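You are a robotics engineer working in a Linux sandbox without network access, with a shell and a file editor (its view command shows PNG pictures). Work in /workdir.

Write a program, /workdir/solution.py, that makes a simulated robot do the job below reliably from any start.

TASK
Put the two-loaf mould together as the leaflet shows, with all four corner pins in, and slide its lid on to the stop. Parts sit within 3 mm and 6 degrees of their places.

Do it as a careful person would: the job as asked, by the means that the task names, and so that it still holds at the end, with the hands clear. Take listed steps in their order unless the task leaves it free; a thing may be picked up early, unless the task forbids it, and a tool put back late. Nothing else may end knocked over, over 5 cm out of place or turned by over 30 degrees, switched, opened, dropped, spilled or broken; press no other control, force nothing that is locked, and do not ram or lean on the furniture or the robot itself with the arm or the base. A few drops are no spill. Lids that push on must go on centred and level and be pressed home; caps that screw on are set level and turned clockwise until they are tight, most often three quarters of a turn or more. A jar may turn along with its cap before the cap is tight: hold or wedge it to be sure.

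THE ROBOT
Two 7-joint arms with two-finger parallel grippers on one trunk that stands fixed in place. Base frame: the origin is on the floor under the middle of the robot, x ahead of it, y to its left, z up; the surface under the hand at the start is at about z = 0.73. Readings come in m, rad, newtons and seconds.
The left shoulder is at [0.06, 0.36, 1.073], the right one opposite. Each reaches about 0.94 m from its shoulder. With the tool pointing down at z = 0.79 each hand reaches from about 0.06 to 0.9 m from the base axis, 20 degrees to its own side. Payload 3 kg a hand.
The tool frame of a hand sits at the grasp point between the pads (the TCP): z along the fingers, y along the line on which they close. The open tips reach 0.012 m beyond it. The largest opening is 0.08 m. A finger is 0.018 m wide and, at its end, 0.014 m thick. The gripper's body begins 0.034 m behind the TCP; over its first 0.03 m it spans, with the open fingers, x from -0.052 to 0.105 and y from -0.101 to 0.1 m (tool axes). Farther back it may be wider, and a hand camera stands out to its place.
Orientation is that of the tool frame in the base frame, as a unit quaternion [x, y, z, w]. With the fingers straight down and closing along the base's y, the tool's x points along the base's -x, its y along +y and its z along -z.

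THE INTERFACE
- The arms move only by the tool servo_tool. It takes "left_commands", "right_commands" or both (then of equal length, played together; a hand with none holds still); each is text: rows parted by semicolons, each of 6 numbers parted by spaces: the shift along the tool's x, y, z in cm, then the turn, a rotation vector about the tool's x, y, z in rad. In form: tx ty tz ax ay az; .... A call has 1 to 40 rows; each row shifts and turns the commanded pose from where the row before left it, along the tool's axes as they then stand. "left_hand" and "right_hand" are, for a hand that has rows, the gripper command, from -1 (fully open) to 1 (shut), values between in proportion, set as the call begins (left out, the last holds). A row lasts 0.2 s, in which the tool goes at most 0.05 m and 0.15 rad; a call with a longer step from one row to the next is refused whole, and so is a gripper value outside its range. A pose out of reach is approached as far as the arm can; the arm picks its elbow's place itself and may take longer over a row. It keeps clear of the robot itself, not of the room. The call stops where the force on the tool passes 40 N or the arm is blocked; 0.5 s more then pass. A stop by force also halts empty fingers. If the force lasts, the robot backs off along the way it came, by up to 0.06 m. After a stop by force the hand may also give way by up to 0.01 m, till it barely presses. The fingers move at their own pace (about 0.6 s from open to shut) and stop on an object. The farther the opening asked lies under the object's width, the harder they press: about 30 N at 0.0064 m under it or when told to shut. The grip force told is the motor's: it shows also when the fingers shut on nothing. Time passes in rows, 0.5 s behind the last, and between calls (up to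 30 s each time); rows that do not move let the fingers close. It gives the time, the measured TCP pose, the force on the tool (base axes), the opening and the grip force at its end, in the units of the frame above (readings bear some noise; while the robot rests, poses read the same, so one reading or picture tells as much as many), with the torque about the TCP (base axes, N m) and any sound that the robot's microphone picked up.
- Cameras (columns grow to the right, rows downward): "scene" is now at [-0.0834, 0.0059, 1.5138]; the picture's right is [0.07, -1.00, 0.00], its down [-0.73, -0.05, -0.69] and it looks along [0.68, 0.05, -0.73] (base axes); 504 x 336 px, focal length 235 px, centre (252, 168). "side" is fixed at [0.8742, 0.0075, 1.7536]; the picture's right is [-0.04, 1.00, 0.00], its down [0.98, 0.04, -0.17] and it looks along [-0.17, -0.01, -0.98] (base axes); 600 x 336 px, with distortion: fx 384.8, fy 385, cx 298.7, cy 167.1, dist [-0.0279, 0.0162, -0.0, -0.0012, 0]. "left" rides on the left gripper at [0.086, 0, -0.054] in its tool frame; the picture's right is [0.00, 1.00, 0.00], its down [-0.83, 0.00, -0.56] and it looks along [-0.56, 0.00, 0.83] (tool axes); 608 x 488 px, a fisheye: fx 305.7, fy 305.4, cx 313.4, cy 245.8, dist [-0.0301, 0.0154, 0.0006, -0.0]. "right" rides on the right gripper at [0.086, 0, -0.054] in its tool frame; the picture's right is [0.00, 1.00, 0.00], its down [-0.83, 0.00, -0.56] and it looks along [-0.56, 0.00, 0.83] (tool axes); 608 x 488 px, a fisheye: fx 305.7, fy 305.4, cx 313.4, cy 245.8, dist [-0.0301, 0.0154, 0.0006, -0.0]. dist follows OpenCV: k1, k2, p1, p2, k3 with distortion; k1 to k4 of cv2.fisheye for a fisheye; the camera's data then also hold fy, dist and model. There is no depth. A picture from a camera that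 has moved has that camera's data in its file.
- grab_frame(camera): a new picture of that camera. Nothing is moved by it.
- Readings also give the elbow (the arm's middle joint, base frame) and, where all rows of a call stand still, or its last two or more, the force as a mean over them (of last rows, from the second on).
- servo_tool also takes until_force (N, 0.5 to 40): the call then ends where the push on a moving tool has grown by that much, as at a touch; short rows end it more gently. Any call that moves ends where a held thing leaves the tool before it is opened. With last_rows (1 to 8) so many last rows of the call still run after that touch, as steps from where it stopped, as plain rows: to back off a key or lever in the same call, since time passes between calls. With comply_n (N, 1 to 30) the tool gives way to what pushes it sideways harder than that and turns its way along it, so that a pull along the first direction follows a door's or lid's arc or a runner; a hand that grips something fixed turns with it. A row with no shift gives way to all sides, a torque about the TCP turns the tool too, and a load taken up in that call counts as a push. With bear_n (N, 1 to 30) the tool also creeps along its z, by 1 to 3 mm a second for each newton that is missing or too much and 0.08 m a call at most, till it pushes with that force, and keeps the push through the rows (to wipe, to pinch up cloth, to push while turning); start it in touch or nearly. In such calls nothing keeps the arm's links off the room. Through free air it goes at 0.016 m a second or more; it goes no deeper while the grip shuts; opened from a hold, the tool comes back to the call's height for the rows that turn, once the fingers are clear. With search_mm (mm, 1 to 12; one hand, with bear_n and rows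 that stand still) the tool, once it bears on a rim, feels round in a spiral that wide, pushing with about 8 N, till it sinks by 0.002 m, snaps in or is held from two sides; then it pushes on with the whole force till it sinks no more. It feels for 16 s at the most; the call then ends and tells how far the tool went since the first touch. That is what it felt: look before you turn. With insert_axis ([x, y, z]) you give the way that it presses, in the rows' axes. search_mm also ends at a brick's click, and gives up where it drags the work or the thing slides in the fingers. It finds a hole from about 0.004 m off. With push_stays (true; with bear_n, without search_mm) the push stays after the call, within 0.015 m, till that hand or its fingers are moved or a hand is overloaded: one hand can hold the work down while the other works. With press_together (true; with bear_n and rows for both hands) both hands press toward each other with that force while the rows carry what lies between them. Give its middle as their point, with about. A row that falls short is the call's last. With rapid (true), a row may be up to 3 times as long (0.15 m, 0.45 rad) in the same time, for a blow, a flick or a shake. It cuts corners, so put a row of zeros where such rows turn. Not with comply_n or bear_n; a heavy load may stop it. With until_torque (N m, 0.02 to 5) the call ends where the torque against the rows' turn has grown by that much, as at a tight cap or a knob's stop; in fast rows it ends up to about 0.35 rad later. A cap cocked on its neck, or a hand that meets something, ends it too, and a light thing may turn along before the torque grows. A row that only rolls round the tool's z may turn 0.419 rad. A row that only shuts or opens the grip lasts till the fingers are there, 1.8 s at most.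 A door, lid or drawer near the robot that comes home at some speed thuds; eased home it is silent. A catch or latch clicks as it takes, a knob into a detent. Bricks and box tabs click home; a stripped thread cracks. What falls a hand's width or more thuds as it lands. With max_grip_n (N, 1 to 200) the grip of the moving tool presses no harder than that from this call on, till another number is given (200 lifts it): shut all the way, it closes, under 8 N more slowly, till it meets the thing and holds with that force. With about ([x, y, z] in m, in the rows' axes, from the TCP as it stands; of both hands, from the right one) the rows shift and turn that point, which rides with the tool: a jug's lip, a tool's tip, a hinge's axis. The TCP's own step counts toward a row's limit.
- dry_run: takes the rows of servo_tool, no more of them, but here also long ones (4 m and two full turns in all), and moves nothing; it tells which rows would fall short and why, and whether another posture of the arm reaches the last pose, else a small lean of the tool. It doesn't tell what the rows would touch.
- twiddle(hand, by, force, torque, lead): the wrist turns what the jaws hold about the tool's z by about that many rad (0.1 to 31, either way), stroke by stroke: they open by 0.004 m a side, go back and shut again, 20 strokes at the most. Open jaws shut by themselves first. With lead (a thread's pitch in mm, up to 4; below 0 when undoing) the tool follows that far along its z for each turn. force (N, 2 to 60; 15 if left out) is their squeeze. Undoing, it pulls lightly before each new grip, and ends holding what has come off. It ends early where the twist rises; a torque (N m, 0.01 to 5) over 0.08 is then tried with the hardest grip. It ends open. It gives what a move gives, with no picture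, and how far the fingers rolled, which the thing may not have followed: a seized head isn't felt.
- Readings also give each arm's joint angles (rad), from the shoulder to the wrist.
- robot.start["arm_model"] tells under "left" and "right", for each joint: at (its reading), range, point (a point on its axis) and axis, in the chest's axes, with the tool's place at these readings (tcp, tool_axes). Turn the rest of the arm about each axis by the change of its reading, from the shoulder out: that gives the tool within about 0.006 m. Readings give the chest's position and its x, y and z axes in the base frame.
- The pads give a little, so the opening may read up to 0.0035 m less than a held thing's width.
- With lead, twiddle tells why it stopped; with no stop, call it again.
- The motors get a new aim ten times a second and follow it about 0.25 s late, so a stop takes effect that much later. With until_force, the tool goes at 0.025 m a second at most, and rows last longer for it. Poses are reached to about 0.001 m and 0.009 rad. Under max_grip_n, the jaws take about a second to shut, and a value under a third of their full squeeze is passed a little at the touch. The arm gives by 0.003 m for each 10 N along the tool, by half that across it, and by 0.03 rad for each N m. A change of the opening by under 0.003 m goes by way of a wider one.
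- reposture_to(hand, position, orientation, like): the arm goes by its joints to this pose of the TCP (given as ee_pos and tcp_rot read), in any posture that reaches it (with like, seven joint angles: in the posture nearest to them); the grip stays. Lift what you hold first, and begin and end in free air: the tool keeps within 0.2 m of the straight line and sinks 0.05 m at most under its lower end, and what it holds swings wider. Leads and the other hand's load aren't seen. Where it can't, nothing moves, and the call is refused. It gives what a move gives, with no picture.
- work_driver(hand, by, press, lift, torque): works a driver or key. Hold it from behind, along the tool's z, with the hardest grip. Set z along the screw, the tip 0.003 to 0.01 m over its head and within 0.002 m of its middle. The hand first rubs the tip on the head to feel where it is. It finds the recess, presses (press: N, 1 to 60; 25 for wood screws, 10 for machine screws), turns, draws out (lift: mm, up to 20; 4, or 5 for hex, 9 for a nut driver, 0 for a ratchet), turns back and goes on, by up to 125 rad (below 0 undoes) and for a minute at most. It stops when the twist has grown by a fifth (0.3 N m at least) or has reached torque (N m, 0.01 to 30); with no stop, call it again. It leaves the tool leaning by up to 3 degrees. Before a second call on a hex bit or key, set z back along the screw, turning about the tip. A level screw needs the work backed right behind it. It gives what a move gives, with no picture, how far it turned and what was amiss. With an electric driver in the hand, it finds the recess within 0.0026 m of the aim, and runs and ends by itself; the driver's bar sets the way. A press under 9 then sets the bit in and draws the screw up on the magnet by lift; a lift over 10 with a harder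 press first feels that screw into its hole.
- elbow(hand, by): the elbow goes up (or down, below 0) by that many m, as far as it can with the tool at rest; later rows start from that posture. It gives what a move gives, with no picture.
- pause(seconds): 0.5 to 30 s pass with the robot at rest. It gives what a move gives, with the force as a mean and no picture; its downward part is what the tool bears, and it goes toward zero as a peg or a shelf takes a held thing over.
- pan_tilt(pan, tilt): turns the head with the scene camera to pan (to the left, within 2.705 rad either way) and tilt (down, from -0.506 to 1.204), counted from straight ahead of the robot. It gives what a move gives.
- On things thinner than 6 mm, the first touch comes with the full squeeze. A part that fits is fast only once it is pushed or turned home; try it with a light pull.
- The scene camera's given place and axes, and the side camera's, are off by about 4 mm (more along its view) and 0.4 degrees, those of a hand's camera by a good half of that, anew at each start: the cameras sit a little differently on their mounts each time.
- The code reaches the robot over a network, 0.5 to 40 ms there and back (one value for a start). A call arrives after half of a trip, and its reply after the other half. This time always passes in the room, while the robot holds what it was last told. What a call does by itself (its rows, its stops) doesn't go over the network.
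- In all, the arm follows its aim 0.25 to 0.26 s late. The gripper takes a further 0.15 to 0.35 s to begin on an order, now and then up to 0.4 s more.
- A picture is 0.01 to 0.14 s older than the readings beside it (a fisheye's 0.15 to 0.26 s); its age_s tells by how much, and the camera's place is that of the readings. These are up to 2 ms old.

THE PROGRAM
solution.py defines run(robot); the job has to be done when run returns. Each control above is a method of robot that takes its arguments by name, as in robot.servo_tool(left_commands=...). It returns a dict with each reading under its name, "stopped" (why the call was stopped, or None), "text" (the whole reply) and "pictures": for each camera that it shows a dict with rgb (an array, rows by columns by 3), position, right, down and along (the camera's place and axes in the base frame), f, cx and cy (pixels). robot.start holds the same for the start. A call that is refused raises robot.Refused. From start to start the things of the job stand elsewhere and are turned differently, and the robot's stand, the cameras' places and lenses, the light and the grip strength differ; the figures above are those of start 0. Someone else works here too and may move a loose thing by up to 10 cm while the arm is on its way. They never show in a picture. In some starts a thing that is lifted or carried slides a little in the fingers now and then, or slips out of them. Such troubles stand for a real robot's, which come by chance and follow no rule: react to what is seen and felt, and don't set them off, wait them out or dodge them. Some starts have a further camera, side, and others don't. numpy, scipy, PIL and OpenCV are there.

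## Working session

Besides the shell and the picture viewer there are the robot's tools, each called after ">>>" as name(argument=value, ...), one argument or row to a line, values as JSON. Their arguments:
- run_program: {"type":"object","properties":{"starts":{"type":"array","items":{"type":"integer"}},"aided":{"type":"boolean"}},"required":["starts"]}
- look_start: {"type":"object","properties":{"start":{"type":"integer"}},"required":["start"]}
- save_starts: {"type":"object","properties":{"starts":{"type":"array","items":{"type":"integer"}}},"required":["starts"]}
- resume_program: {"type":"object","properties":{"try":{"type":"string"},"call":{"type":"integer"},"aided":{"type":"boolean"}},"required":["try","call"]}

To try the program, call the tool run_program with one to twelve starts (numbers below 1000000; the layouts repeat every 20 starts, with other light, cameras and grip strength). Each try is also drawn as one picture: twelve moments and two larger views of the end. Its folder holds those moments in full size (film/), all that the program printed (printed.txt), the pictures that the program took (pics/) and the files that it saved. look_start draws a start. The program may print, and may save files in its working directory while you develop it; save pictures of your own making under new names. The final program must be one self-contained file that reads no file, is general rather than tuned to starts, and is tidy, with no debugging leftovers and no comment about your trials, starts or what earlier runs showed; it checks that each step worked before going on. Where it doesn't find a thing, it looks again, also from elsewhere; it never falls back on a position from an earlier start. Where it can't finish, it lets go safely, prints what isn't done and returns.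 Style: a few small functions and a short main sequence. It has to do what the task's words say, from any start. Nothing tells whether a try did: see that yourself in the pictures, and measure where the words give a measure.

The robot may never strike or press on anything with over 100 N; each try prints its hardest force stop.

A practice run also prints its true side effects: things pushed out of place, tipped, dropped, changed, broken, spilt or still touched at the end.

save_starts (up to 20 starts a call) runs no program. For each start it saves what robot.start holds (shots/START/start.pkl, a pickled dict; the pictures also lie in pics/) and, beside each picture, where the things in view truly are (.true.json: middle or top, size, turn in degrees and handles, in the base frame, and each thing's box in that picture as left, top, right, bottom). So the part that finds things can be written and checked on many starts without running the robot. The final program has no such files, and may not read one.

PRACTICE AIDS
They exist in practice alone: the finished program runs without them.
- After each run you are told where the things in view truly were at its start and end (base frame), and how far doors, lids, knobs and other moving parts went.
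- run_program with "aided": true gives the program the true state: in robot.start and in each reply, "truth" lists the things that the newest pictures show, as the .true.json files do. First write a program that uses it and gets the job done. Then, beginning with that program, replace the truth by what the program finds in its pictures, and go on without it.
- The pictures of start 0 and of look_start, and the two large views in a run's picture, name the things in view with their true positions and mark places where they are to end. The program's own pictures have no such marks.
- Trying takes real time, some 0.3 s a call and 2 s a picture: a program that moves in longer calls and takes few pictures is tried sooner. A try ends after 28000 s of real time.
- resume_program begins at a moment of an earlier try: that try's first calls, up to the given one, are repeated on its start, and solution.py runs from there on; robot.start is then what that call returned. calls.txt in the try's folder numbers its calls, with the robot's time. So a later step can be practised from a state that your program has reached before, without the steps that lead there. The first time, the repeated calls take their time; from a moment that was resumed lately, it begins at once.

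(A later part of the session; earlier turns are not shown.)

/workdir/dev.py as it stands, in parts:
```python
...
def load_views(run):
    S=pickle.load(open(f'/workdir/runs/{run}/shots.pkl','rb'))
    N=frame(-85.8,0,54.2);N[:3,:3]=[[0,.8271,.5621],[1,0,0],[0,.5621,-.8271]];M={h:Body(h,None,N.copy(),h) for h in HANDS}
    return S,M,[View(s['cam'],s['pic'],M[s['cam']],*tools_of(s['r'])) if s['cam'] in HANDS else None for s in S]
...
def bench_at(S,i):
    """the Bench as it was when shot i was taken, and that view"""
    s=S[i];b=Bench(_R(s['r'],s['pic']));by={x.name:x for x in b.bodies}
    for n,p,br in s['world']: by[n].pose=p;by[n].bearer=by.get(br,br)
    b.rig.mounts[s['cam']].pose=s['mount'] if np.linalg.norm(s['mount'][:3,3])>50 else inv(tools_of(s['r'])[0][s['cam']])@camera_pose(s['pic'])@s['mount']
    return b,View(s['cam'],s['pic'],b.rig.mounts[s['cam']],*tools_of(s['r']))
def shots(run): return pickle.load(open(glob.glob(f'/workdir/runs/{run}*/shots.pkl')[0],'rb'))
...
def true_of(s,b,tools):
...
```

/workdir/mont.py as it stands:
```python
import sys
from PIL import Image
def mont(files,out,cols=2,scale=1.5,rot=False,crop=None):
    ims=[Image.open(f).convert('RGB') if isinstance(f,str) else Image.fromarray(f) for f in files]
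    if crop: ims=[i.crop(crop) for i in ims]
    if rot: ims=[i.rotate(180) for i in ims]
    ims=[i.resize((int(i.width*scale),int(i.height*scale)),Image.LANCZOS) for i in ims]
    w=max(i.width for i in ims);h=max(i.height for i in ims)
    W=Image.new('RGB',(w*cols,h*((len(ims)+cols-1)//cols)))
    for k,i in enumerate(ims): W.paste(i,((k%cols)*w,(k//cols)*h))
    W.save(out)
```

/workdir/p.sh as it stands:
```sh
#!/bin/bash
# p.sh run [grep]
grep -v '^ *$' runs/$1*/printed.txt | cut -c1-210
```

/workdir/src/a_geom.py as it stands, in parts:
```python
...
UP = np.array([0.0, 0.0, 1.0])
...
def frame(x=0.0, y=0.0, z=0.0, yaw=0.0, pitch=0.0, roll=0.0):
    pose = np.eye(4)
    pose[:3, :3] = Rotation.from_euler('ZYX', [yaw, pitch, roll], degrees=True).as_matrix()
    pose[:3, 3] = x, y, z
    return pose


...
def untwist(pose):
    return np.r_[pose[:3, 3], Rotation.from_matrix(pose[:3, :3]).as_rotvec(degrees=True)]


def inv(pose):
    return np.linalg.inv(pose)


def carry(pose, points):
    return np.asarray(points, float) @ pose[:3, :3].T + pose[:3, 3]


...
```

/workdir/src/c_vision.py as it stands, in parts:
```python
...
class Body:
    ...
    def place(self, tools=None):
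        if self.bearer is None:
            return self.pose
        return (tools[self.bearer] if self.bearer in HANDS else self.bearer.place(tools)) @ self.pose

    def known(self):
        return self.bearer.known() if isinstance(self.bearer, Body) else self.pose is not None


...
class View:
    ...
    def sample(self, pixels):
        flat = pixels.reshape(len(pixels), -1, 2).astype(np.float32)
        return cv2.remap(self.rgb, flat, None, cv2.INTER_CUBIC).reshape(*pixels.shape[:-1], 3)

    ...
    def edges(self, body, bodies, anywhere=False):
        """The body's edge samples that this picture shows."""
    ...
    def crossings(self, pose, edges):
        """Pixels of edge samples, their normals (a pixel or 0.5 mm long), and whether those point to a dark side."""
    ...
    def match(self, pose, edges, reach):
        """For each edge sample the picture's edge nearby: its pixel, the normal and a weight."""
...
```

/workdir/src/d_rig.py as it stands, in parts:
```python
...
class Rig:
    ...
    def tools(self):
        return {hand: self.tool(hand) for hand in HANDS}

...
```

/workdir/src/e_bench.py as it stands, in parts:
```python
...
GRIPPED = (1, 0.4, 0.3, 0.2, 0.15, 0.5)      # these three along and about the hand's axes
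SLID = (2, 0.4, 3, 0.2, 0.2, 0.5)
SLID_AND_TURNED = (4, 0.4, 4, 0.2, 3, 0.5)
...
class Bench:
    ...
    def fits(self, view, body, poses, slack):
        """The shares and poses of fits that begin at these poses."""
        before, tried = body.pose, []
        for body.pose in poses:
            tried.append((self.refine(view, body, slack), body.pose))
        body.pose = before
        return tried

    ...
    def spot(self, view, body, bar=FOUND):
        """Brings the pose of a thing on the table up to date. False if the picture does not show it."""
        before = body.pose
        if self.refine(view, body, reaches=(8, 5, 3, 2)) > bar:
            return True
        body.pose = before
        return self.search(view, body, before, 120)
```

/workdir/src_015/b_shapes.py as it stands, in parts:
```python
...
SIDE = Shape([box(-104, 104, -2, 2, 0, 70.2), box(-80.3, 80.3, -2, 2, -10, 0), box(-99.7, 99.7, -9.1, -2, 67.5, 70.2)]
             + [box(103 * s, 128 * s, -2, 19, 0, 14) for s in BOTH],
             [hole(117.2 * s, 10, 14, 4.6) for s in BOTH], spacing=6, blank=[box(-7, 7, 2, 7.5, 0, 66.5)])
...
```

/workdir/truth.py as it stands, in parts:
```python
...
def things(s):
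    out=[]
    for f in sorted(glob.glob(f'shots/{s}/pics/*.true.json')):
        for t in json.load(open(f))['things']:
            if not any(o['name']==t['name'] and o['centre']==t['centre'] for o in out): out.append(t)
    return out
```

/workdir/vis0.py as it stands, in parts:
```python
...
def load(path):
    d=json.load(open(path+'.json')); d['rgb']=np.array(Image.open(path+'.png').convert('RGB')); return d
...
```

View /workdir/o.png

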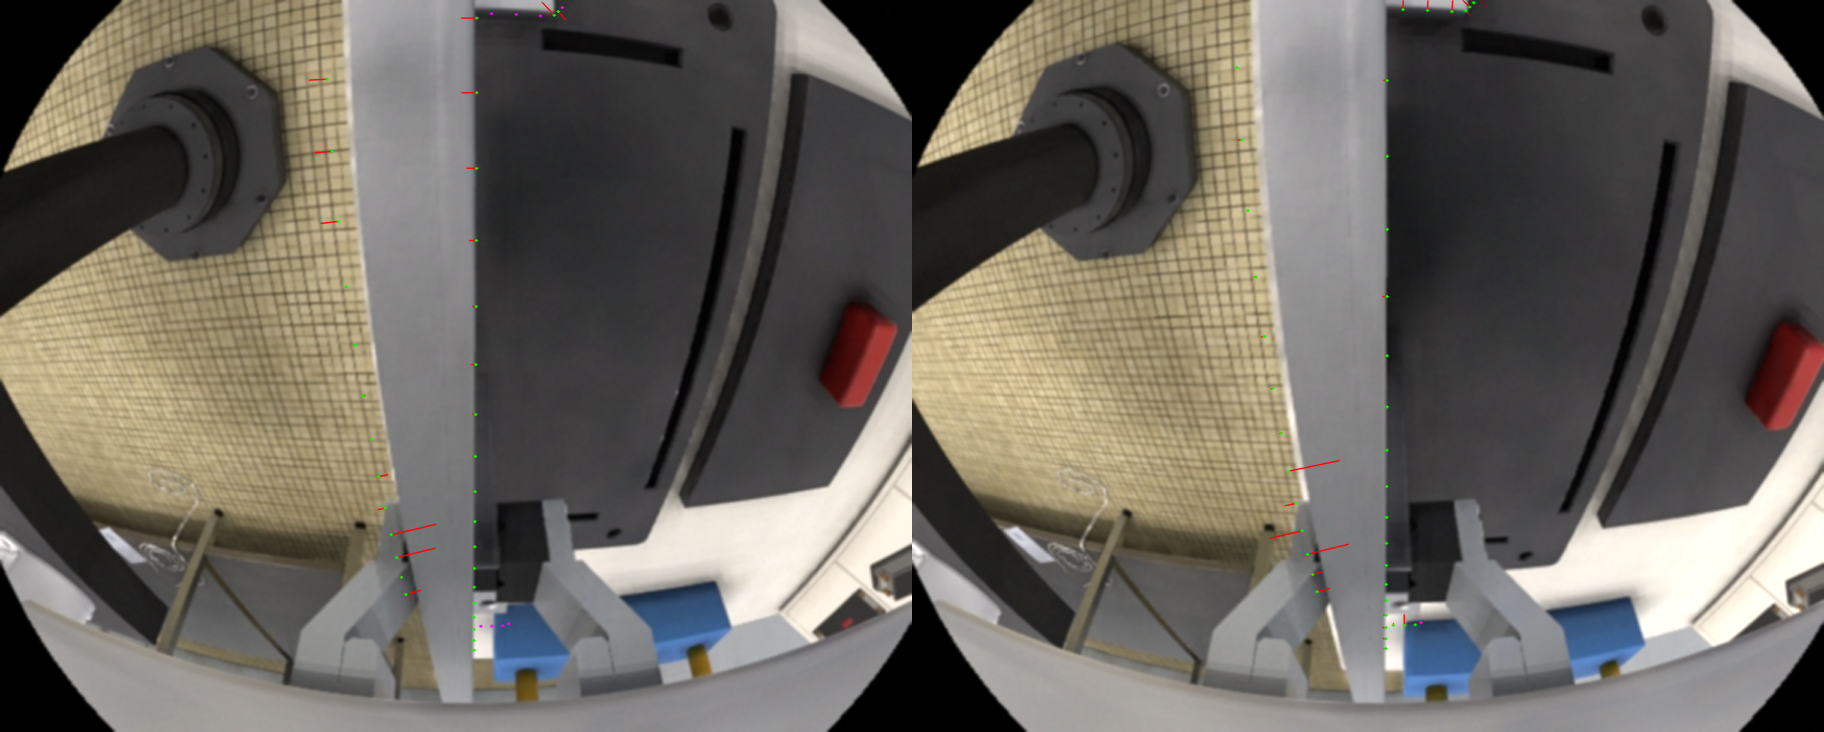

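```bash
cd /workdir; cp -r src src_018; cat > hyp.py <<'E'
from dev import *
# collect in-hand hypotheses with several candidate scores
def stats(v,p,bodies):
    e=v.edges(p,bodies);P=p.place(v.tools)
    if not len(e): return None
    px,n,dark=v.crossings(P,e)
    q,nn,w=v.match(P,e,2)
    miss=((px-q)*nn).sum(1)
    al=n[:,None,::-1]*(1,-1)
    offs=np.arange(-4,4.01,.5)
    line=px[:,None]+offs[:,None]*n[:,None]
    col=np.array([v.sample(line+k*al) for k in range(-4,5)])
    return dict(kind=abs(e[:,1,0])>0.9,miss=miss,w=w,col=col.astype(np.float16),dark=dark,e=e.astype(np.float32))
out=[]
for d in sorted(sum([glob.glob(f'runs/{a}*') for a in sys.argv[2:]],[])):
    try: S=pickle.load(open(d+'/shots.pkl','rb'))
    except Exception: continue
    for i,s in enumerate(S):
        b,v=bench_at(S,i)
        for p in b.parts:
            if p.bearer==s['cam']:
                r0=true_of(s,p,v.tools)
                if not r0: continue
                for x in (b.base,b.rack):
                    if x.known() and np.linalg.norm((x.pose-v.tools[s['cam']])[:2,3])<200: b.spot(v,x)
                before=p.pose;R=v.tools[s['cam']][:3,:3]
                overlap = carry(p.pose, p.shape.top * UP)[2] + 12
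                tried = b.fits(v, p, [p.pose], GRIPPED)
                tried += b.fits(v, p, [frame(0, 0, -z) @ p.pose for z in np.arange(-3, overlap, 3)], SLID)
                n1=len(tried)
                turns = (-4, 0, 4) if p.shape is SIDE else (-12, -6, 0, 6, 12)
                tried += b.fits(v, p, [frame(0, 0, z, 0, turn) @ p.pose for z in (0, -6) for turn in turns], SLID_AND_TURNED)
                H=[]
                for k,(q,pose) in enumerate(tried):
                    p.pose=pose;r=true_of(s,p,v.tools)
                    H.append(dict(q=q,turned=k>=n1,slip=untwist(pose@inv(before)),err=r[0]@R,tilt=np.degrees(np.arccos(min(1,p.place(v.tools)[2,2]))),ttilt=r[1]['tilt'],st=stats(v,p,b.bodies)))
                p.pose=before
                out.append(dict(run=d[5:],i=i,name=p.name,err0=r0[0]@R,H=H))
pickle.dump(out,open(sys.argv[1],'wb'));print(len(out))
E
(python3 hyp.py h1.pkl 018 014 &  python3 hyp.py h2.pkl 017 016; wait); ls -la h1.pkl h2.pkl
```

```text
156
169
-rw-r--r-- 1 agent agent 216315426 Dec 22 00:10 h1.pkl
-rw-r--r-- 1 agent agent 249570818 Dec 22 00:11 h2.pkl
```

```bash
cd /workdir; cat > hyp2.py <<'E'
import pickle,numpy as np
np.set_printoptions(precision=2,suppress=True,linewidth=190)
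D=pickle.load(open('h1.pkl','rb'))+pickle.load(open('h2.pkl','rb'))
def feats(h):
    s=h['st']
    if s is None: return dict(a=0,b=0,m=0,sharp=0,wide=0,n=0)
    ag=(abs(s['miss'])<1.2)&(s['w']>.1);k=s['kind'];ov=min(ag.sum()/max(len(ag),30),.6)
    a,b=[(ag[x].sum()+5*ov)/(x.sum()+5) for x in (k,~k)]
    ag2=(abs(s['miss'])<.6)&(s['w']>.1)
    return dict(a=a,b=b,m=ag.mean(),tight=ag2.mean(),n=len(ag))
for d in D:
    for h in d['H']:
        h.update(feats(h));h['pen']=0.012*min(np.linalg.norm(h['slip'][:3]),6)+0.03*min(abs(h['slip'][4]),6)
        del h['st']
pickle.dump(D,open('h3.pkl','wb'))
E
python3 hyp2.py; cat > hyp3.py <<'E'
import pickle,numpy as np
np.set_printoptions(precision=2,suppress=True,linewidth=190)
D=pickle.load(open('h3.pkl','rb'))
def ev(name,score,show=False):
    bad=[]
    for d in D:
        H=[h for h in d['H'] if not h['turned']]
        if max(h['q'] for h in H)<0.7: H=d['H']
        h=max(H,key=lambda h:score(h)-h['pen'])
        e=h['err'] if h['q']>0.5 else d['err0']
        if abs(e[0])>2.5 or abs(e[1])>1.8 or abs(e[2])>2.6: bad.append((d,h,e))
    print(name,len(bad),'of',len(D),'  excl start33:',sum('018_start33' not in d['run'] for d,_,_ in bad))
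    if show:
        for d,h,e in bad: 
            g=min(d['H'],key=lambda h:np.linalg.norm(h['err']))
            print('   ',d['run'],d['i'],d['name'],d['err0'],e,'q%.2f a%.2f b%.2f m%.2f t%.2f'%(h['q'],h['a'],h['b'],h['m'],h.get('tight',0)),'| best',g['err'],'q%.2f a%.2f b%.2f m%.2f t%.2f'%(g['q'],g['a'],g['b'],g['m'],g.get('tight',0)),h['ttilt'])
ev('q',lambda h:h['q'],True)
ev('mean',lambda h:(h['a']+h['b'])/2,True)
ev('m',lambda h:h['m'])
ev('tight',lambda h:h.get('tight',0),True)
ev('q+tight',lambda h:h['q']+h.get('tight',0),True)
ev('a+b',lambda h:h['a']+h['b'],True)
E
python3 hyp3.py
```

```text
q 18 of 325   excl start33: 6
    014_start0 18 pin 1 [ -0.93  -0.15 -44.9 ] [ -0.93  -0.15 -44.9 ] q0.45 a0.41 b0.41 m0.41 t0.20 | best [ -1.93  -0.16 -26.03] q0.44 a0.47 b0.46 m0.46 t0.29 0
    014_start2 27 pin 4 [ -2.24   0.27 -44.65] [ -2.24   0.27 -44.65] q0.35 a0.33 b0.33 m0.33 t0.21 | best [ -2.99   0.29 -25.56] q0.20 a0.20 b0.30 m0.28 t0.26 0
    014_start9 12 left end [  1.    41.66 -68.5 ] [  1.    41.66 -68.5 ] q0.23 a0.23 b0.35 m0.30 t0.16 | best [  0.74  41.77 -45.61] q0.10 a0.10 b0.33 m0.24 t0.15 90
    018_start32 16 right end [-0.26 -0.1   0.52] [-1.06 -0.26  3.56] q0.84 a0.86 b0.84 m0.89 t0.77 | best [ 0.09 -0.16  0.55] q0.74 a0.82 b0.79 m0.84 t0.66 0
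    018_start33 8 near side [-0.76 -0.6  -7.  ] [ 0.24 -0.62 -7.01] q0.57 a0.86 b0.57 m0.82 t0.78 | best [-0.91 -0.67  0.35] q0.63 a0.93 b0.63 m0.89 t0.87 0
    018_start33 9 near side [ 0.15  0.18 -6.41] [ 0.67  0.22 -6.41] q0.77 a0.86 b0.77 m0.90 t0.79 | best [ 1.54  0.2  -0.05] q0.56 a0.93 b0.56 m0.93 t0.80 0
    018_start33 10 near side [ 0.53 -0.23 -6.71] [ 1.03 -0.2  -6.7 ] q0.77 a0.92 b0.77 m0.95 t0.82 | best [ 2.42 -0.23  0.  ] q0.50 a0.93 b0.50 m0.86 t0.84 0
    018_start33 11 near side [ 0.33  0.17 -6.81] [ 0.76  0.22 -7.47] q0.83 a0.83 b0.85 m0.90 t0.87 | best [ 2.21  0.17 -0.1 ] q0.56 a0.93 b0.56 m0.88 t0.84 0
    018_start33 12 near side [ 0.43 -0.13 -7.31] [ 0.94 -0.09 -7.27] q0.77 a0.86 b0.77 m0.90 t0.79 | best [ 2.3  -0.13 -0.42] q0.56 a0.93 b0.56 m0.88 t0.84 0
    018_start33 13 near side [ 1.03  0.08 -7.21] [ 1.05  0.12 -9.85] q0.73 a0.81 b0.73 m0.84 t0.76 | best [-0.69  0.07 -1.09] q0.28 a0.93 b0.30 m0.76 t0.76 0
    018_start33 14 near side [ 0.12 -0.01 -9.97] [ 1.16 -0.01 -8.6 ] q0.69 a0.86 b0.67 m0.87 t0.77 | best [ 0.22 -0.09 -0.63] q0.59 a0.96 b0.56 m0.89 t0.87 0
    018_start33 15 near side [ 1.32 -0.53 -8.4 ] [ 0.93 -0.49 -7.45] q0.71 a0.92 b0.77 m0.95 t0.87 | best [ 2.63 -0.57 -0.33] q0.69 a0.93 b0.69 m0.92 t0.86 0
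    018_start33 16 near side [ 1.36 -0.42 -7.68] [ 1.1  -0.41 -7.64] q0.69 a0.86 b0.62 m0.85 t0.72 | best [ 2.58 -0.49  0.05] q0.75 a0.93 b0.75 m0.94 t0.88 1
    018_start33 17 near side [ 1.46 -0.2  -7.69] [ 2.69 -0.27  0.06] q0.75 a0.93 b0.75 m0.94 t0.90 | best [ 2.69 -0.27  0.06] q0.75 a0.93 b0.75 m0.94 t0.90 0
    018_start33 18 near side [ 1.46 -0.2  -7.69] [ 2.7  -0.27  0.04] q0.75 a0.93 b0.75 m0.94 t0.90 | best [ 2.7  -0.27  0.04] q0.75 a0.93 b0.75 m0.94 t0.90 0
    018_start33 19 near side [ 1.16 -0.39 -8.  ] [ 0.92 -0.37 -7.97] q0.77 a0.86 b0.77 m0.90 t0.78 | best [ 2.47 -0.42  0.04] q0.69 a0.91 b0.62 m0.88 t0.84 0
    017_start17 6 near side [ 0.21 -0.69  0.6 ] [ 2.62 -0.79 -0.63] q0.83 a0.89 b0.83 m0.95 t0.82 | best [ 0.17 -0.69  0.14] q0.33 a0.89 b0.67 m0.88 t0.86 0
    017_start26 15 right end [ 0.49 -0.45  0.3 ] [-0.5  -0.31  3.54] q0.74 a0.89 b0.74 m0.89 t0.77 | best [ 0.41 -0.32  0.34] q0.68 a0.88 b0.68 m0.87 t0.74 0
mean 14 of 325   excl start33: 4
    014_start0 18 pin 1 [ -0.93  -0.15 -44.9 ] [  4.41  -0.11 -46.8 ] q0.53 a0.71 b0.59 m0.60 t0.42 | best [ -1.93  -0.16 -26.03] q0.44 a0.47 b0.46 m0.46 t0.29 0
    014_start2 27 pin 4 [ -2.24   0.27 -44.65] [ -2.24   0.27 -44.65] q0.35 a0.33 b0.33 m0.33 t0.21 | best [ -2.99   0.29 -25.56] q0.20 a0.20 b0.30 m0.28 t0.26 0
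    014_start6 17 right end [-0.76 -0.36  0.49] [-1.24 -0.32  2.68] q0.74 a0.95 b0.74 m0.94 t0.76 | best [-1.35 -0.32  0.54] q0.79 a0.85 b0.79 m0.87 t0.69 0
    014_start9 12 left end [  1.    41.66 -68.5 ] [  1.    41.66 -68.5 ] q0.23 a0.23 b0.35 m0.30 t0.16 | best [  0.74  41.77 -45.61] q0.10 a0.10 b0.33 m0.24 t0.15 90
    018_start33 9 near side [ 0.15  0.18 -6.41] [ 0.67  0.22 -6.41] q0.77 a0.86 b0.77 m0.90 t0.79 | best [ 1.54  0.2  -0.05] q0.56 a0.93 b0.56 m0.93 t0.80 0
    018_start33 10 near side [ 0.53 -0.23 -6.71] [ 1.03 -0.2  -6.7 ] q0.77 a0.92 b0.77 m0.95 t0.82 | best [ 2.42 -0.23  0.  ] q0.50 a0.93 b0.50 m0.86 t0.84 0
    018_start33 11 near side [ 0.33  0.17 -6.81] [ 0.76  0.22 -7.47] q0.83 a0.83 b0.85 m0.90 t0.87 | best [ 2.21  0.17 -0.1 ] q0.56 a0.93 b0.56 m0.88 t0.84 0
    018_start33 12 near side [ 0.43 -0.13 -7.31] [ 0.94 -0.09 -7.27] q0.77 a0.86 b0.77 m0.90 t0.79 | best [ 2.3  -0.13 -0.42] q0.56 a0.93 b0.56 m0.88 t0.84 0
    018_start33 13 near side [ 1.03  0.08 -7.21] [ 2.98  0.09 -0.3 ] q0.69 a0.93 b0.69 m0.92 t0.86 | best [-0.69  0.07 -1.09] q0.28 a0.93 b0.30 m0.76 t0.76 0
    018_start33 15 near side [ 1.32 -0.53 -8.4 ] [ 0.93 -0.49 -7.45] q0.71 a0.92 b0.77 m0.95 t0.87 | best [ 2.63 -0.57 -0.33] q0.69 a0.93 b0.69 m0.92 t0.86 0
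    018_start33 16 near side [ 1.36 -0.42 -7.68] [ 2.58 -0.49  0.05] q0.75 a0.93 b0.75 m0.94 t0.88 | best [ 2.58 -0.49  0.05] q0.75 a0.93 b0.75 m0.94 t0.88 1
    018_start33 17 near side [ 1.46 -0.2  -7.69] [ 2.69 -0.27  0.06] q0.75 a0.93 b0.75 m0.94 t0.90 | best [ 2.69 -0.27  0.06] q0.75 a0.93 b0.75 m0.94 t0.90 0
    018_start33 18 near side [ 1.46 -0.2  -7.69] [ 2.7  -0.27  0.04] q0.75 a0.93 b0.75 m0.94 t0.90 | best [ 2.7  -0.27  0.04] q0.75 a0.93 b0.75 m0.94 t0.90 0
    018_start33 19 near side [ 1.16 -0.39 -8.  ] [ 0.95 -0.37 -7.66] q0.77 a0.89 b0.77 m0.93 t0.75 | best [ 2.47 -0.42  0.04] q0.69 a0.91 b0.62 m0.88 t0.84 0
m 14 of 325   excl start33: 4
tight 16 of 325   excl start33: 5
    014_start0 18 pin 1 [ -0.93  -0.15 -44.9 ] [ -0.93  -0.15 -44.9 ] q0.36 a0.39 b0.39 m0.39 t0.31 | best [ -1.93  -0.16 -26.03] q0.44 a0.47 b0.46 m0.46 t0.29 0
    014_start2 27 pin 4 [ -2.24   0.27 -44.65] [ -2.24   0.27 -44.65] q0.33 a0.33 b0.33 m0.33 t0.26 | best [ -2.99   0.29 -25.56] q0.20 a0.20 b0.30 m0.28 t0.26 0
    014_start6 17 right end [-0.76 -0.36  0.49] [-1.24 -0.32  2.68] q0.74 a0.95 b0.74 m0.94 t0.76 | best [-1.35 -0.32  0.54] q0.79 a0.85 b0.79 m0.87 t0.69 0
    014_start9 12 left end [  1.    41.66 -68.5 ] [  1.    41.66 -68.5 ] q0.14 a0.14 b0.35 m0.25 t0.17 | best [  0.74  41.77 -45.61] q0.10 a0.10 b0.33 m0.24 t0.15 90
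    018_start33 9 near side [ 0.15  0.18 -6.41] [ 0.32  0.22 -8.29] q0.73 a0.89 b0.73 m0.92 t0.84 | best [ 1.54  0.2  -0.05] q0.56 a0.93 b0.56 m0.93 t0.80 0
    018_start33 10 near side [ 0.53 -0.23 -6.71] [ 0.93 -0.19 -7.61] q0.77 a0.83 b0.85 m0.90 t0.85 | best [ 2.42 -0.23  0.  ] q0.50 a0.93 b0.50 m0.86 t0.84 0
    018_start33 11 near side [ 0.33  0.17 -6.81] [ 0.76  0.22 -7.47] q0.83 a0.83 b0.85 m0.90 t0.87 | best [ 2.21  0.17 -0.1 ] q0.56 a0.93 b0.56 m0.88 t0.84 0
    018_start33 12 near side [ 0.43 -0.13 -7.31] [ 1.18 -0.07 -6.32] q0.60 a0.86 b0.60 m0.83 t0.81 | best [ 2.3  -0.13 -0.42] q0.56 a0.93 b0.56 m0.88 t0.84 0
    018_start33 13 near side [ 1.03  0.08 -7.21] [ 2.98  0.09 -0.3 ] q0.69 a0.93 b0.69 m0.92 t0.86 | best [-0.69  0.07 -1.09] q0.28 a0.93 b0.30 m0.76 t0.76 0
    018_start33 14 near side [ 0.12 -0.01 -9.97] [ 2.61 -0.12 -1.04] q0.67 a0.95 b0.67 m0.94 t0.90 | best [ 0.22 -0.09 -0.63] q0.59 a0.96 b0.56 m0.89 t0.87 0
    018_start33 15 near side [ 1.32 -0.53 -8.4 ] [ 0.93 -0.49 -7.45] q0.71 a0.92 b0.77 m0.95 t0.87 | best [ 2.63 -0.57 -0.33] q0.69 a0.93 b0.69 m0.92 t0.86 0
    018_start33 16 near side [ 1.36 -0.42 -7.68] [ 2.66 -0.46  0.42] q0.69 a0.93 b0.69 m0.92 t0.88 | best [ 2.58 -0.49  0.05] q0.75 a0.93 b0.75 m0.94 t0.88 1
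    018_start33 17 near side [ 1.46 -0.2  -7.69] [ 2.69 -0.27  0.06] q0.75 a0.93 b0.75 m0.94 t0.90 | best [ 2.69 -0.27  0.06] q0.75 a0.93 b0.75 m0.94 t0.90 0
    018_start33 18 near side [ 1.46 -0.2  -7.69] [ 2.7  -0.27  0.04] q0.75 a0.93 b0.75 m0.94 t0.90 | best [ 2.7  -0.27  0.04] q0.75 a0.93 b0.75 m0.94 t0.90 0
    018_start33 19 near side [ 1.16 -0.39 -8.  ] [ 2.51 -0.41  0.17] q0.62 a0.93 b0.69 m0.92 t0.88 | best [ 2.47 -0.42  0.04] q0.69 a0.91 b0.62 m0.88 t0.84 0
    017_start26 15 right end [ 0.49 -0.45  0.3 ] [-0.5  -0.31  3.54] q0.74 a0.89 b0.74 m0.89 t0.77 | best [ 0.41 -0.32  0.34] q0.68 a0.88 b0.68 m0.87 t0.74 0
q+tight 16 of 325   excl start33: 5
    014_start0 18 pin 1 [ -0.93  -0.15 -44.9 ] [  4.41  -0.11 -46.8 ] q0.53 a0.71 b0.59 m0.60 t0.42 | best [ -1.93  -0.16 -26.03] q0.44 a0.47 b0.46 m0.46 t0.29 0
    014_start2 27 pin 4 [ -2.24   0.27 -44.65] [ -2.24   0.27 -44.65] q0.33 a0.33 b0.33 m0.33 t0.26 | best [ -2.99   0.29 -25.56] q0.20 a0.20 b0.30 m0.28 t0.26 0
    014_start9 12 left end [  1.    41.66 -68.5 ] [  1.    41.66 -68.5 ] q0.23 a0.23 b0.35 m0.30 t0.16 | best [  0.74  41.77 -45.61] q0.10 a0.10 b0.33 m0.24 t0.15 90
    018_start32 16 right end [-0.26 -0.1   0.52] [-1.06 -0.26  3.56] q0.84 a0.86 b0.84 m0.89 t0.77 | best [ 0.09 -0.16  0.55] q0.74 a0.82 b0.79 m0.84 t0.66 0
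    018_start33 9 near side [ 0.15  0.18 -6.41] [ 0.67  0.22 -6.41] q0.77 a0.86 b0.77 m0.90 t0.79 | best [ 1.54  0.2  -0.05] q0.56 a0.93 b0.56 m0.93 t0.80 0
    018_start33 10 near side [ 0.53 -0.23 -6.71] [ 0.93 -0.19 -7.61] q0.77 a0.83 b0.85 m0.90 t0.85 | best [ 2.42 -0.23  0.  ] q0.50 a0.93 b0.50 m0.86 t0.84 0
    018_start33 11 near side [ 0.33  0.17 -6.81] [ 0.76  0.22 -7.47] q0.83 a0.83 b0.85 m0.90 t0.87 | best [ 2.21  0.17 -0.1 ] q0.56 a0.93 b0.56 m0.88 t0.84 0
    018_start33 12 near side [ 0.43 -0.13 -7.31] [ 0.94 -0.09 -7.27] q0.77 a0.86 b0.77 m0.90 t0.79 | best [ 2.3  -0.13 -0.42] q0.56 a0.93 b0.56 m0.88 t0.84 0
    018_start33 13 near side [ 1.03  0.08 -7.21] [ 2.98  0.09 -0.3 ] q0.69 a0.93 b0.69 m0.92 t0.86 | best [-0.69  0.07 -1.09] q0.28 a0.93 b0.30 m0.76 t0.76 0
    018_start33 14 near side [ 0.12 -0.01 -9.97] [ 2.61 -0.12 -1.04] q0.67 a0.95 b0.67 m0.94 t0.90 | best [ 0.22 -0.09 -0.63] q0.59 a0.96 b0.56 m0.89 t0.87 0
    018_start33 15 near side [ 1.32 -0.53 -8.4 ] [ 0.93 -0.49 -7.45] q0.71 a0.92 b0.77 m0.95 t0.87 | best [ 2.63 -0.57 -0.33] q0.69 a0.93 b0.69 m0.92 t0.86 0
    018_start33 16 near side [ 1.36 -0.42 -7.68] [ 2.58 -0.49  0.05] q0.75 a0.93 b0.75 m0.94 t0.88 | best [ 2.58 -0.49  0.05] q0.75 a0.93 b0.75 m0.94 t0.88 1
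    018_start33 17 near side [ 1.46 -0.2  -7.69] [ 2.69 -0.27  0.06] q0.75 a0.93 b0.75 m0.94 t0.90 | best [ 2.69 -0.27  0.06] q0.75 a0.93 b0.75 m0.94 t0.90 0
    018_start33 18 near side [ 1.46 -0.2  -7.69] [ 2.7  -0.27  0.04] q0.75 a0.93 b0.75 m0.94 t0.90 | best [ 2.7  -0.27  0.04] q0.75 a0.93 b0.75 m0.94 t0.90 0
    018_start33 19 near side [ 1.16 -0.39 -8.  ] [ 0.92 -0.37 -7.97] q0.77 a0.86 b0.77 m0.90 t0.78 | best [ 2.47 -0.42  0.04] q0.69 a0.91 b0.62 m0.88 t0.84 0
    017_start26 15 right end [ 0.49 -0.45  0.3 ] [-0.5  -0.31  3.54] q0.74 a0.89 b0.74 m0.89 t0.77 | best [ 0.41 -0.32  0.34] q0.68 a0.88 b0.68 m0.87 t0.74 0
a+b 15 of 325   excl start33: 5
    014_start0 18 pin 1 [ -0.93  -0.15 -44.9 ] [  4.41  -0.11 -46.8 ] q0.53 a0.71 b0.59 m0.60 t0.42 | best [ -1.93  -0.16 -26.03] q0.44 a0.47 b0.46 m0.46 t0.29 0
    014_start2 27 pin 4 [ -2.24   0.27 -44.65] [ -2.24   0.27 -44.65] q0.24 a0.48 b0.24 m0.27 t0.17 | best [ -2.99   0.29 -25.56] q0.20 a0.20 b0.30 m0.28 t0.26 0
    014_start6 17 right end [-0.76 -0.36  0.49] [-1.24 -0.32  2.68] q0.74 a0.95 b0.74 m0.94 t0.76 | best [-1.35 -0.32  0.54] q0.79 a0.85 b0.79 m0.87 t0.69 0
    014_start9 12 left end [  1.    41.66 -68.5 ] [  1.    41.66 -68.5 ] q0.23 a0.23 b0.35 m0.30 t0.16 | best [  0.74  41.77 -45.61] q0.10 a0.10 b0.33 m0.24 t0.15 90
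    018_start33 9 near side [ 0.15  0.18 -6.41] [ 0.67  0.22 -6.41] q0.77 a0.86 b0.77 m0.90 t0.79 | best [ 1.54  0.2  -0.05] q0.56 a0.93 b0.56 m0.93 t0.80 0
    018_start33 10 near side [ 0.53 -0.23 -6.71] [ 1.03 -0.2  -6.7 ] q0.77 a0.92 b0.77 m0.95 t0.82 | best [ 2.42 -0.23  0.  ] q0.50 a0.93 b0.50 m0.86 t0.84 0
    018_start33 11 near side [ 0.33  0.17 -6.81] [ 0.76  0.22 -7.47] q0.83 a0.83 b0.85 m0.90 t0.87 | best [ 2.21  0.17 -0.1 ] q0.56 a0.93 b0.56 m0.88 t0.84 0
    018_start33 12 near side [ 0.43 -0.13 -7.31] [ 0.94 -0.09 -7.27] q0.77 a0.86 b0.77 m0.90 t0.79 | best [ 2.3  -0.13 -0.42] q0.56 a0.93 b0.56 m0.88 t0.84 0
    018_start33 13 near side [ 1.03  0.08 -7.21] [ 2.98  0.09 -0.3 ] q0.69 a0.93 b0.69 m0.92 t0.86 | best [-0.69  0.07 -1.09] q0.28 a0.93 b0.30 m0.76 t0.76 0
    018_start33 15 near side [ 1.32 -0.53 -8.4 ] [ 0.93 -0.49 -7.45] q0.71 a0.92 b0.77 m0.95 t0.87 | best [ 2.63 -0.57 -0.33] q0.69 a0.93 b0.69 m0.92 t0.86 0
    018_start33 16 near side [ 1.36 -0.42 -7.68] [ 2.58 -0.49  0.05] q0.75 a0.93 b0.75 m0.94 t0.88 | best [ 2.58 -0.49  0.05] q0.75 a0.93 b0.75 m0.94 t0.88 1
    018_start33 17 near side [ 1.46 -0.2  -7.69] [ 2.69 -0.27  0.06] q0.75 a0.93 b0.75 m0.94 t0.90 | best [ 2.69 -0.27  0.06] q0.75 a0.93 b0.75 m0.94 t0.90 0
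    018_start33 18 near side [ 1.46 -0.2  -7.69] [ 2.7  -0.27  0.04] q0.75 a0.93 b0.75 m0.94 t0.90 | best [ 2.7  -0.27  0.04] q0.75 a0.93 b0.75 m0.94 t0.90 0
    018_start33 19 near side [ 1.16 -0.39 -8.  ] [ 0.95 -0.37 -7.66] q0.77 a0.89 b0.77 m0.93 t0.75 | best [ 2.47 -0.42  0.04] q0.69 a0.91 b0.62 m0.88 t0.84 0
    017_start17 6 near side [ 0.21 -0.69  0.6 ] [ 2.62 -0.79 -0.63] q0.83 a0.89 b0.83 m0.95 t0.82 | best [ 0.17 -0.69  0.14] q0.33 a0.89 b0.67 m0.88 t0.86 0
```

```bash
cd /workdir; ./p.sh 018_start33 | grep -v 'refine' | sed -n '82,104p' | cut -c1-175; echo ...; ./p.sh 018_start33 | grep -v refine | tail -22 | cut -c1-200; echo; for d in runs/017* runs/018*; do awk '/== install (near|far) side/{f=1} f&&/w(8|9|10)\.[0-9] g3/{print $8; f=0}' $d/printed.txt; done | sort -n | awk '{printf "%d ",$1}'
```

```text
      TRUE long mould side [593. -35. 787.] yaw -90.0 tilt 0
  #73 t126/362 l [588.5 -36.9 817.7 -90.4 -0.1 -0.1] e[0.5 1.2 -10.4|-0.0 0.1 -0.1] F[0.4 -0.3 -2.5] T[0.01 -0.03 0.00] w9.0 g34 
  shot 10 left #75
  #76 t129/372 l [588.4 -36.0 818.0 -90.4 -0.1 -0.1] e[0.2 1.7 -10.1|-0.0 0.1 -0.1] F[0.5 0.2 -2.0] T[0.00 0.03 0.00] w9.0 g34 
  shot 11 left #78
  #79 t131/380 l [588.4 -37.0 818.4 -90.4 -0.1 -0.1] e[0.8 1.2 -9.7|-0.0 0.1 -0.1] F[-1.1 0.3 -2.6] T[-0.02 0.00 0.00] w9.0 g34 
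  shot 12 left #81
  !TROUBLE the left hand did not get to the base
== recover near side
  #82 t134/389 l [588.5 -36.8 867.5 -90.4 -0.1 -0.1] e[0.0 0.2 -0.9|0.0 0.0 0.0] F[1.1 0.5 -2.4] T[0.00 -0.02 0.02] w9.0 g34 
  #83 t136/396 l [588.3 -37.4 826.2 -90.4 -0.1 -0.1] e[0.2 0.6 -1.9|-0.0 0.1 -0.1] F[-0.1 0.1 -2.1] T[0.00 0.01 0.03] w9.0 g34 
  shot 13 left #85
      TRUE long mould side [591. -37. 795.] yaw -90.0 tilt 0
  !SLID near side [-0.03 -0.05  2.65  0.    0.   -0.  ]
  #86 t139/408 l [589.2 -36.6 812.8 -90.3 -0.7 -0.1] e[1.2 1.2 2.4|0.0 -0.6 -0.1] F[-1.6 5.0 6.7] T[-0.33 0.13 -0.01] w9.0 g34 
  #87 t140/411 l [589.4 -36.5 812.6 -90.3 -0.8 -0.2] e[1.4 1.3 2.2|0.0 -0.7 -0.2] F[-2.1 6.3 8.1] T[-0.36 0.17 -0.01] w9.0 g35 
  #88 t141/415 l [588.6 -38.1 811.6 -90.2 -0.2 0.2] e[0.6 -0.3 1.2|0.2 -0.0 0.2] F[-0.2 5.1 7.4] T[-0.27 0.01 0.02] w9.0 g34 
  #89 t141/417 l [587.3 -39.1 808.9 -90.2 0.8 0.3] e[-0.7 -1.3 -1.5|0.2 1.0 0.3] F[3.5 -0.6 -0.1] T[0.35 -0.17 0.09] w9.0 g34 
  #90 t142/419 l [586.9 -38.4 809.1 -90.4 0.2 0.3] e[-1.1 -0.6 -1.3|-0.1 0.3 0.3] F[2.4 -2.1 0.9] T[0.30 -0.20 0.11] w9.0 g34 
  #91 t144/426 l [587.4 -40.0 806.8 -90.4 -0.3 0.0] e[-0.6 -2.2 12.4|-0.1 -0.2 0.0] F[0.5 -0.3 3.6] T[0.29 0.04 0.16] w9.0 g34 stopped in row 5 (left hand): touch
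   lead [ 2.32 -0.56  9.35]
  #92 t147/440 l [586.9 -37.5 806.6 -90.5 -0.3 -0.2] e[-1.1 0.3 2.8|-0.1 -0.2 -0.2] F[-1.0 -2.3 4.3] T[0.06 -0.11 -0.02] w9.0 g34 
   lead [-0.18 -1.21  9.16]
...
  #130 t192/580 l [586.0 -42.7 810.9 -90.5 0.5 -0.0] e[-0.9 0.2 -0.9|0.1 0.2 -0.0] F[0.5 4.6 -2.7] T[0.18 -0.02 -0.01] w9.0 g34 
  #131 t192/582 l [586.4 -42.8 811.0 -90.6 0.6 -0.1] e[-0.5 0.1 -0.8|-0.1 0.2 -0.1] F[-0.2 4.2 -1.0] T[0.16 0.08 -0.09] w9.0 g34 
  #132 t194/589 l [587.7 -43.5 806.7 -90.5 0.2 0.2] e[0.8 -0.6 10.9|0.1 -0.2 0.2] F[0.4 1.2 -1.1] T[-0.16 -0.04 0.01] w9.0 g34 stopped in row 6 (left hand): touch
   lead [0.76 0.95 7.86]
  #133 t198/602 l [587.7 -43.7 806.7 -90.5 0.1 0.1] e[0.8 -0.8 3.0|0.1 -0.3 0.1] F[-2.7 3.2 7.0] T[-0.16 -0.01 -0.03] w9.0 g34 
   lead [1.04 0.88 7.86]
  #134 t199/607 l [587.7 -43.7 806.7 -90.5 0.1 0.2] e[0.8 -0.8 10.9|0.1 -0.3 0.2] F[-8.1 4.3 20.1] T[0.10 0.10 0.06] w9.0 g34 
   lead [1.03 1.02 7.85]
  #135 t203/621 l [586.5 -44.2 806.7 -90.5 0.3 0.2] e[-0.4 -1.3 3.0|0.1 -0.0 0.2] F[0.9 -0.6 1.0] T[-0.02 0.01 -0.02] w9.0 g34 stopped in row 14 (left hand): touch
   lead [ 1.32 -0.25  7.87]
  #136 t204/627 l [587.5 -44.3 806.7 -90.5 0.3 -0.0] e[0.6 -1.4 10.9|0.1 -0.0 -0.0] F[-1.9 0.2 2.2] T[-0.20 0.04 -0.03] w9.0 g34 stopped in row 4 (left hand): touch
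   lead [1.41 0.61 7.87]
  !TROUBLE the near side did not go in
Stopped: the near side did not go in. Not in place: near side, far side, left end, right end, pin 1, pin 2, pin 3, pin 4, divider, lid
== withdraw
  #137 t208/637 l [797.7 256.0 908.4 0.3 0.3 -0.1] e[-1.7 -1.7 -1.6|-0.5 0.0 -0.1] F[0.0 -0.7 -1.1] T[0.09 -0.02 -0.04] w9.0 g34 
  #138 t211/645 l [802.2 259.3 844.8 1.1 0.5 0.0] e[2.8 1.6 1.4|0.3 0.1 0.0] F[-0.6 0.1 -3.0] T[0.01 0.01 -0.02] w9.0 g34 
  #139 t214/651 l [801.2 259.3 816.7 1.1 0.5 0.0] e[1.8 1.6 26.3|0.3 0.1 0.0] F[-0.3 0.1 -2.2] T[-0.02 0.02 0.02] w9.0 g34 stopped in row 9 (left hand): touch
   lead [ 1.72  1.54 18.28]
  #140 t214/655 l [801.2 259.5 816.2 1.3 0.5 0.0] e[0.0 0.2 -0.5|0.1 -0.0 0.0] F[-0.1 -0.2 -2.2] T[0.04 -0.01 0.02] w30.0 g0 
  #141 t216/658 l [802.4 259.4 876.5 1.1 0.5 0.0] e[1.2 -0.1 0.3|-0.1 0.0 -0.0] F[-0.1 -1.0 -2.1] T[0.04 0.02 0.01] w30.1 g0 
  #142 t219/662 l [470.1 398.0 987.8 0.0 -0.5 0.0] e[0.1 -2.0 -2.2|0.0 -0.5 0.0] F[0.5 -0.6 -3.2] T[0.03 0.05 0.04] w30.1 g0 

0 0 0 0 0 0 0 0 0 0 
```

```bash
cd /workdir; ./p.sh 018_start34 | grep -v 'refine' | awk '/== install divider/{f=1} f' | cut -c1-175 | head -30; ./p.sh 018_start31 | grep -v refine | sed -n '22,44p' | cut -c1-185
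```

```text
== install divider
  #228 t388/867 r [470.2 -420.0 989.1 -0.0 0.2 -0.1] e[0.2 0.0 -0.9|-0.0 0.2 -0.1] F[0.5 -1.0 0.0] T[0.03 0.01 0.02] w32.4 g0 
  #229 t390/869 l [731.2 163.1 910.4 -0.9 0.0 0.2] e[-1.7 -1.8 0.4|-0.2 0.0 0.2] F[0.1 -0.6 -0.4] T[-0.01 -0.04 -0.02] w20.0 g0 
  #230 t394/872 l [732.9 166.0 837.8 -1.0 -0.3 -0.3] e[0.0 1.1 -0.2|-0.3 -0.3 -0.3] F[-0.4 -0.1 -0.4] T[-0.02 0.05 0.01] w20.0 g0 
  shot 32 left #232
  #233 t397/876 l [735.6 164.5 807.9 -1.0 -0.3 -0.3] e[1.0 0.5 -0.1|-0.3 -0.3 -0.3] F[-1.2 -0.1 0.2] T[0.03 0.02 -0.04] w20.0 g0 
  #234 t398/878 l [734.8 164.3 808.1 -0.5 0.2 -0.3] e[0.2 0.3 0.1|0.3 0.2 -0.3] F[0.4 -0.6 0.9] T[-0.02 0.02 -0.01] w20.0 g0 
  #235 t400/879 l [735.2 164.2 778.4 -0.5 0.2 -0.3] e[0.6 0.2 0.4|0.3 0.2 -0.3] F[0.4 -0.4 -0.7] T[-0.04 -0.01 -0.01] w20.0 g0 
  #236 t401/881 l [735.2 164.2 778.4 -0.5 0.2 -0.3] e[0.6 0.2 0.4|0.3 0.2 -0.3] F[-0.2 0.2 0.2] T[0.00 -0.01 0.01] w3.4 g40 
  #237 t402/884 l [735.2 164.1 823.6 -0.5 0.3 -0.3] e[0.6 0.1 0.6|0.3 0.3 -0.3] F[-0.3 0.6 -0.3] T[0.00 0.00 0.02] w3.2 g40 
  #238 t404/886 l [663.0 27.4 910.5 -0.5 0.5 -0.3] e[29.5 56.1 0.5|0.0 0.2 -0.3] F[-0.6 -1.2 -0.1] T[0.15 -0.04 0.03] w0.0 g31 stopped in row 7 (left hand): the held thing lef
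  !TROUBLE the left hand was stopped on its way
== recover divider
  #239 t406/887 l [663.6 29.4 911.5 -0.3 0.2 -0.5] e[0.6 2.0 1.0|0.1 -0.2 -0.1] F[0.1 -0.4 0.0] T[0.01 0.00 0.03] w19.8 g0 
  #240 t407/889 l [663.7 29.5 951.5 -0.3 0.2 -0.5] e[0.1 0.1 0.0|0.0 0.0 0.0] F[0.4 0.1 -0.1] T[-0.01 0.02 0.00] w19.8 g0 
  #241 t408/890 l [734.6 163.6 911.1 -0.8 0.0 0.0] e[-0.0 -0.4 1.1|-0.1 0.0 0.0] F[-0.1 -1.6 -0.5] T[0.04 -0.03 0.00] w19.8 g0 
  #242 t412/893 l [735.3 164.1 837.3 -0.7 0.0 0.2] e[0.7 0.1 -0.7|0.1 0.0 0.2] F[-0.9 -0.3 -0.4] T[0.02 -0.02 -0.02] w19.8 g0 
  shot 33 left #244
      TRUE copper divider [733. 168. 769.] yaw -1.0 tilt 8
   sight divider !NO
  !TROUBLE the divider is lost
Stopped: the divider is lost. Not in place: divider, lid
== withdraw
  #245 t416/899 l [470.5 400.0 990.4 -0.3 -0.2 -0.1] e[0.5 0.0 0.4|-0.3 -0.2 -0.1] F[0.4 0.2 -0.7] T[0.01 0.02 0.00] w19.8 g0 
  shot 3 right #22
      TRUE black sliding lid [660. 232. 879.] yaw -90.0 tilt 0
  #23 t44/103 r [813.0 -103.4 769.1 16.3 -15.2 -0.1] e[1.0 -0.3 -0.9|0.1 -0.2 -0.1] F[0.5 -0.5 -0.1] T[0.02 0.00 0.02] w59.7 g0 
  #24 t45/105 r [812.5 -103.1 769.1 16.3 -15.2 -0.1] e[0.5 -0.0 -0.9|0.1 -0.2 -0.1] F[0.6 -0.5 0.1] T[-0.01 -0.02 0.00] w59.7 g0 
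  #25 t47/109 r [812.5 -103.1 760.1 16.3 -15.2 -0.1] e[0.5 -0.0 6.1|0.1 -0.2 -0.1] F[0.3 -0.9 0.3] T[-0.02 0.01 0.01] w59.7 g0 stopped in row 5 (right hand): touch
  #26 t48/116 r [801.7 -107.0 759.3 16.5 -15.3 -0.1] e[2.2 -0.3 5.2|0.3 -0.3 -0.1] F[3.6 1.1 6.7] T[-0.07 -0.15 0.05] w59.7 g0 
  #27 t53/133 r [592.9 -31.1 758.5 0.2 -15.3 -0.0] e[3.9 -1.1 4.4|0.2 -0.3 -0.0] F[3.8 -1.1 7.2] T[-0.11 -0.03 0.03] w59.7 g0 
  #28 t54/137 r [589.7 -30.5 820.8 0.3 -14.8 0.1] e[0.7 -0.5 0.7|0.3 0.2 0.1] F[0.6 0.5 0.4] T[-0.03 0.00 -0.01] w59.7 g0 
  shot 4 right #30
      TRUE black mould base [633. -55. 738.] yaw -90.0 tilt 0
  !TROUBLE the base could not be drawn within reach
  #31 t57/148 r [589.4 -31.1 850.5 0.3 -14.9 0.1] e[-0.4 -0.9 -0.3|-0.0 -0.1 -0.0] F[0.4 0.7 -0.4] T[0.00 -0.03 -0.05] w59.7 g0 
  #32 t58/152 r [603.3 -55.0 909.1 0.4 -14.8 0.2] e[0.5 0.5 -0.9|0.0 0.2 0.2] F[0.0 0.4 0.5] T[-0.02 -0.02 0.03] w59.7 g0 
  #33 t63/166 r [601.5 -56.1 806.9 0.2 -15.3 -0.0] e[-1.3 -0.6 0.9|-0.2 -0.3 -0.0] F[-0.2 -0.5 0.1] T[0.01 0.01 -0.02] w59.7 g0 
  shot 5 right #35
  #36 t66/179 r [602.3 -56.8 771.4 0.2 -15.3 -0.0] e[-0.6 -1.0 1.4|-0.1 -0.3 -0.0] F[-1.1 0.1 0.6] T[-0.01 -0.02 -0.02] w59.7 g0 
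  #37 t67/180 r [602.5 -55.8 770.4 0.2 -15.3 -0.0] e[-0.4 -0.0 0.4|-0.1 -0.3 -0.0] F[-0.7 -0.2 0.5] T[0.03 0.02 -0.02] w59.7 g0 
  #38 t69/184 r [602.6 -55.5 760.2 0.2 -15.3 -0.0] e[-0.3 0.3 6.2|-0.1 -0.3 -0.0] F[0.7 0.2 -0.2] T[0.00 0.00 -0.03] w59.7 g0 stopped in row 5 (right hand): touch
  #39 t70/189 r [592.7 -57.3 759.2 0.4 -15.3 -0.0] e[2.8 -1.5 5.0|0.0 -0.3 -0.0] F[3.1 -0.4 10.2] T[-0.11 0.01 0.06] w59.7 g0 
  #40 t71/193 r [591.7 -54.0 759.0 0.4 -15.1 -0.0] e[2.7 -24.0 4.8|0.4 -0.1 -0.0] F[-1.0 0.4 1.5] T[0.09 0.00 0.03] w59.7 g0 stopped in row 2 (right hand): the force on the tool passed 
  #41 t73/196 r [587.7 -29.9 819.4 -0.1 -15.1 -0.1] e[-1.3 0.1 -0.8|-0.1 -0.1 -0.1] F[-0.1 0.4 -0.6] T[-0.04 0.03 0.00] w59.7 g0 
  shot 6 right #43
  !TROUBLE the base could not be drawn within reach
```

```bash
cd /workdir; cat truth.py; python3 - <<'E'
from truth import *
import numpy as np
for s in range(20):
    T=things(s)
    T=T.values() if isinstance(T,dict) else T
    o=[]
    for n in ('black mould base','black sliding lid','pin holder','slotted holder'):
        x=[t for t in T if t['name']==n][0];o.append('%4.0f %4.0f %4.0f'%(x['centre'][0]*1000,x['centre'][1]*1000,x['yaw']))
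    print(s,' | '.join(o))
E
for d in runs/016* runs/017* runs/018*; do echo -n "${d#runs/} "; awk '/== make_room/{f=1} /== install/{f=0} f&&/TRUE (black mould base|pin holder|slotted)/{printf "%s", $0}' $d/printed.txt | sed 's/ *TRUE/;/g; s/black mould //g; s/tilt 0//g'; echo; done
```

```text
import json,glob
def things(s):
    out=[]
    for f in sorted(glob.glob(f'shots/{s}/pics/*.true.json')):
        for t in json.load(open(f))['things']:
            if not any(o['name']==t['name'] and o['centre']==t['centre'] for o in out): out.append(t)
    return out
0  834  -66  -82 |  628 -111  -88 |  771 -277    1 |  736  182   -6
1  842  -77  -89 |  662 -105 -100 |  744 -304  -17 |  747  201   -8
2  816 -109  -95 |  659  -98  -82 |  784 -318    8 |  733  194  -13
016_start0 ; base [632. -65. 738.] yaw -90.0 
016_start13 ; base [632. -38. 738.] yaw -90.0 
016_start14 ; base [633. -31. 738.] yaw -90.0 
016_start15 ; base [632. -65. 738.] yaw -90.0 
016_start2 ; base [633. -69. 738.] yaw -90.0 
016_start9 ; base [632. -69. 738.] yaw -90.0 
017_start10 ; base [778. -79. 738.] yaw -101.0 
017_start11 ; base [631. -41. 738.] yaw -90.0 
017_start12 ; base [632. -45. 738.] yaw -90.0 
017_start16 ; base [632. -55. 738.] yaw -90.0 
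017_start17 ; base [632. -51. 738.] yaw -90.0 
017_start18 ; base [631. -42. 738.] yaw -90.0 
017_start19 ; base [634. -50. 738.] yaw -90.0 
017_start2 ; base [632. -67. 738.] yaw -90.0 
017_start20 ; base [632. -63. 738.] yaw -90.0 
017_start22 ; base [633. -67. 738.] yaw -90.0 
017_start26 ; base [632. -38. 738.] yaw -90.0 
017_start29 ; base [631. -69. 738.] yaw -90.0 
018_start10 ; base [632. -65. 738.] yaw -90.0 
018_start21 ; base [632. -54. 738.] yaw -90.0 
018_start23 ; base [632. -40. 738.] yaw -90.0 
018_start24 ; base [632. -60. 738.] yaw -90.0 
018_start25 ; base [632. -66. 738.] yaw -90.0 
018_start27 ; base [632. -34. 738.] yaw -90.0 
018_start28 ; base [632. -40. 738.] yaw -90.0 ; pin holder [ 649. -272.  752.] yaw 29.0 
018_start30 ; base [632. -65. 738.] yaw -90.0 
018_start31 ; base [633. -55. 738.] yaw -90.0 ; base [630. -55. 738.] yaw -90.0 ; base [626. -54. 738.] yaw -90.0 
018_start32 ; base [631. -43. 738.] yaw -90.0 
018_start33 ; base [632. -35. 738.] yaw -90.0 
018_start34 ; base [632. -28. 738.] yaw -90.0 Traceback (most recent call last):
  File "<stdin>", line 8, in <module>
IndexError: list index out of range
```

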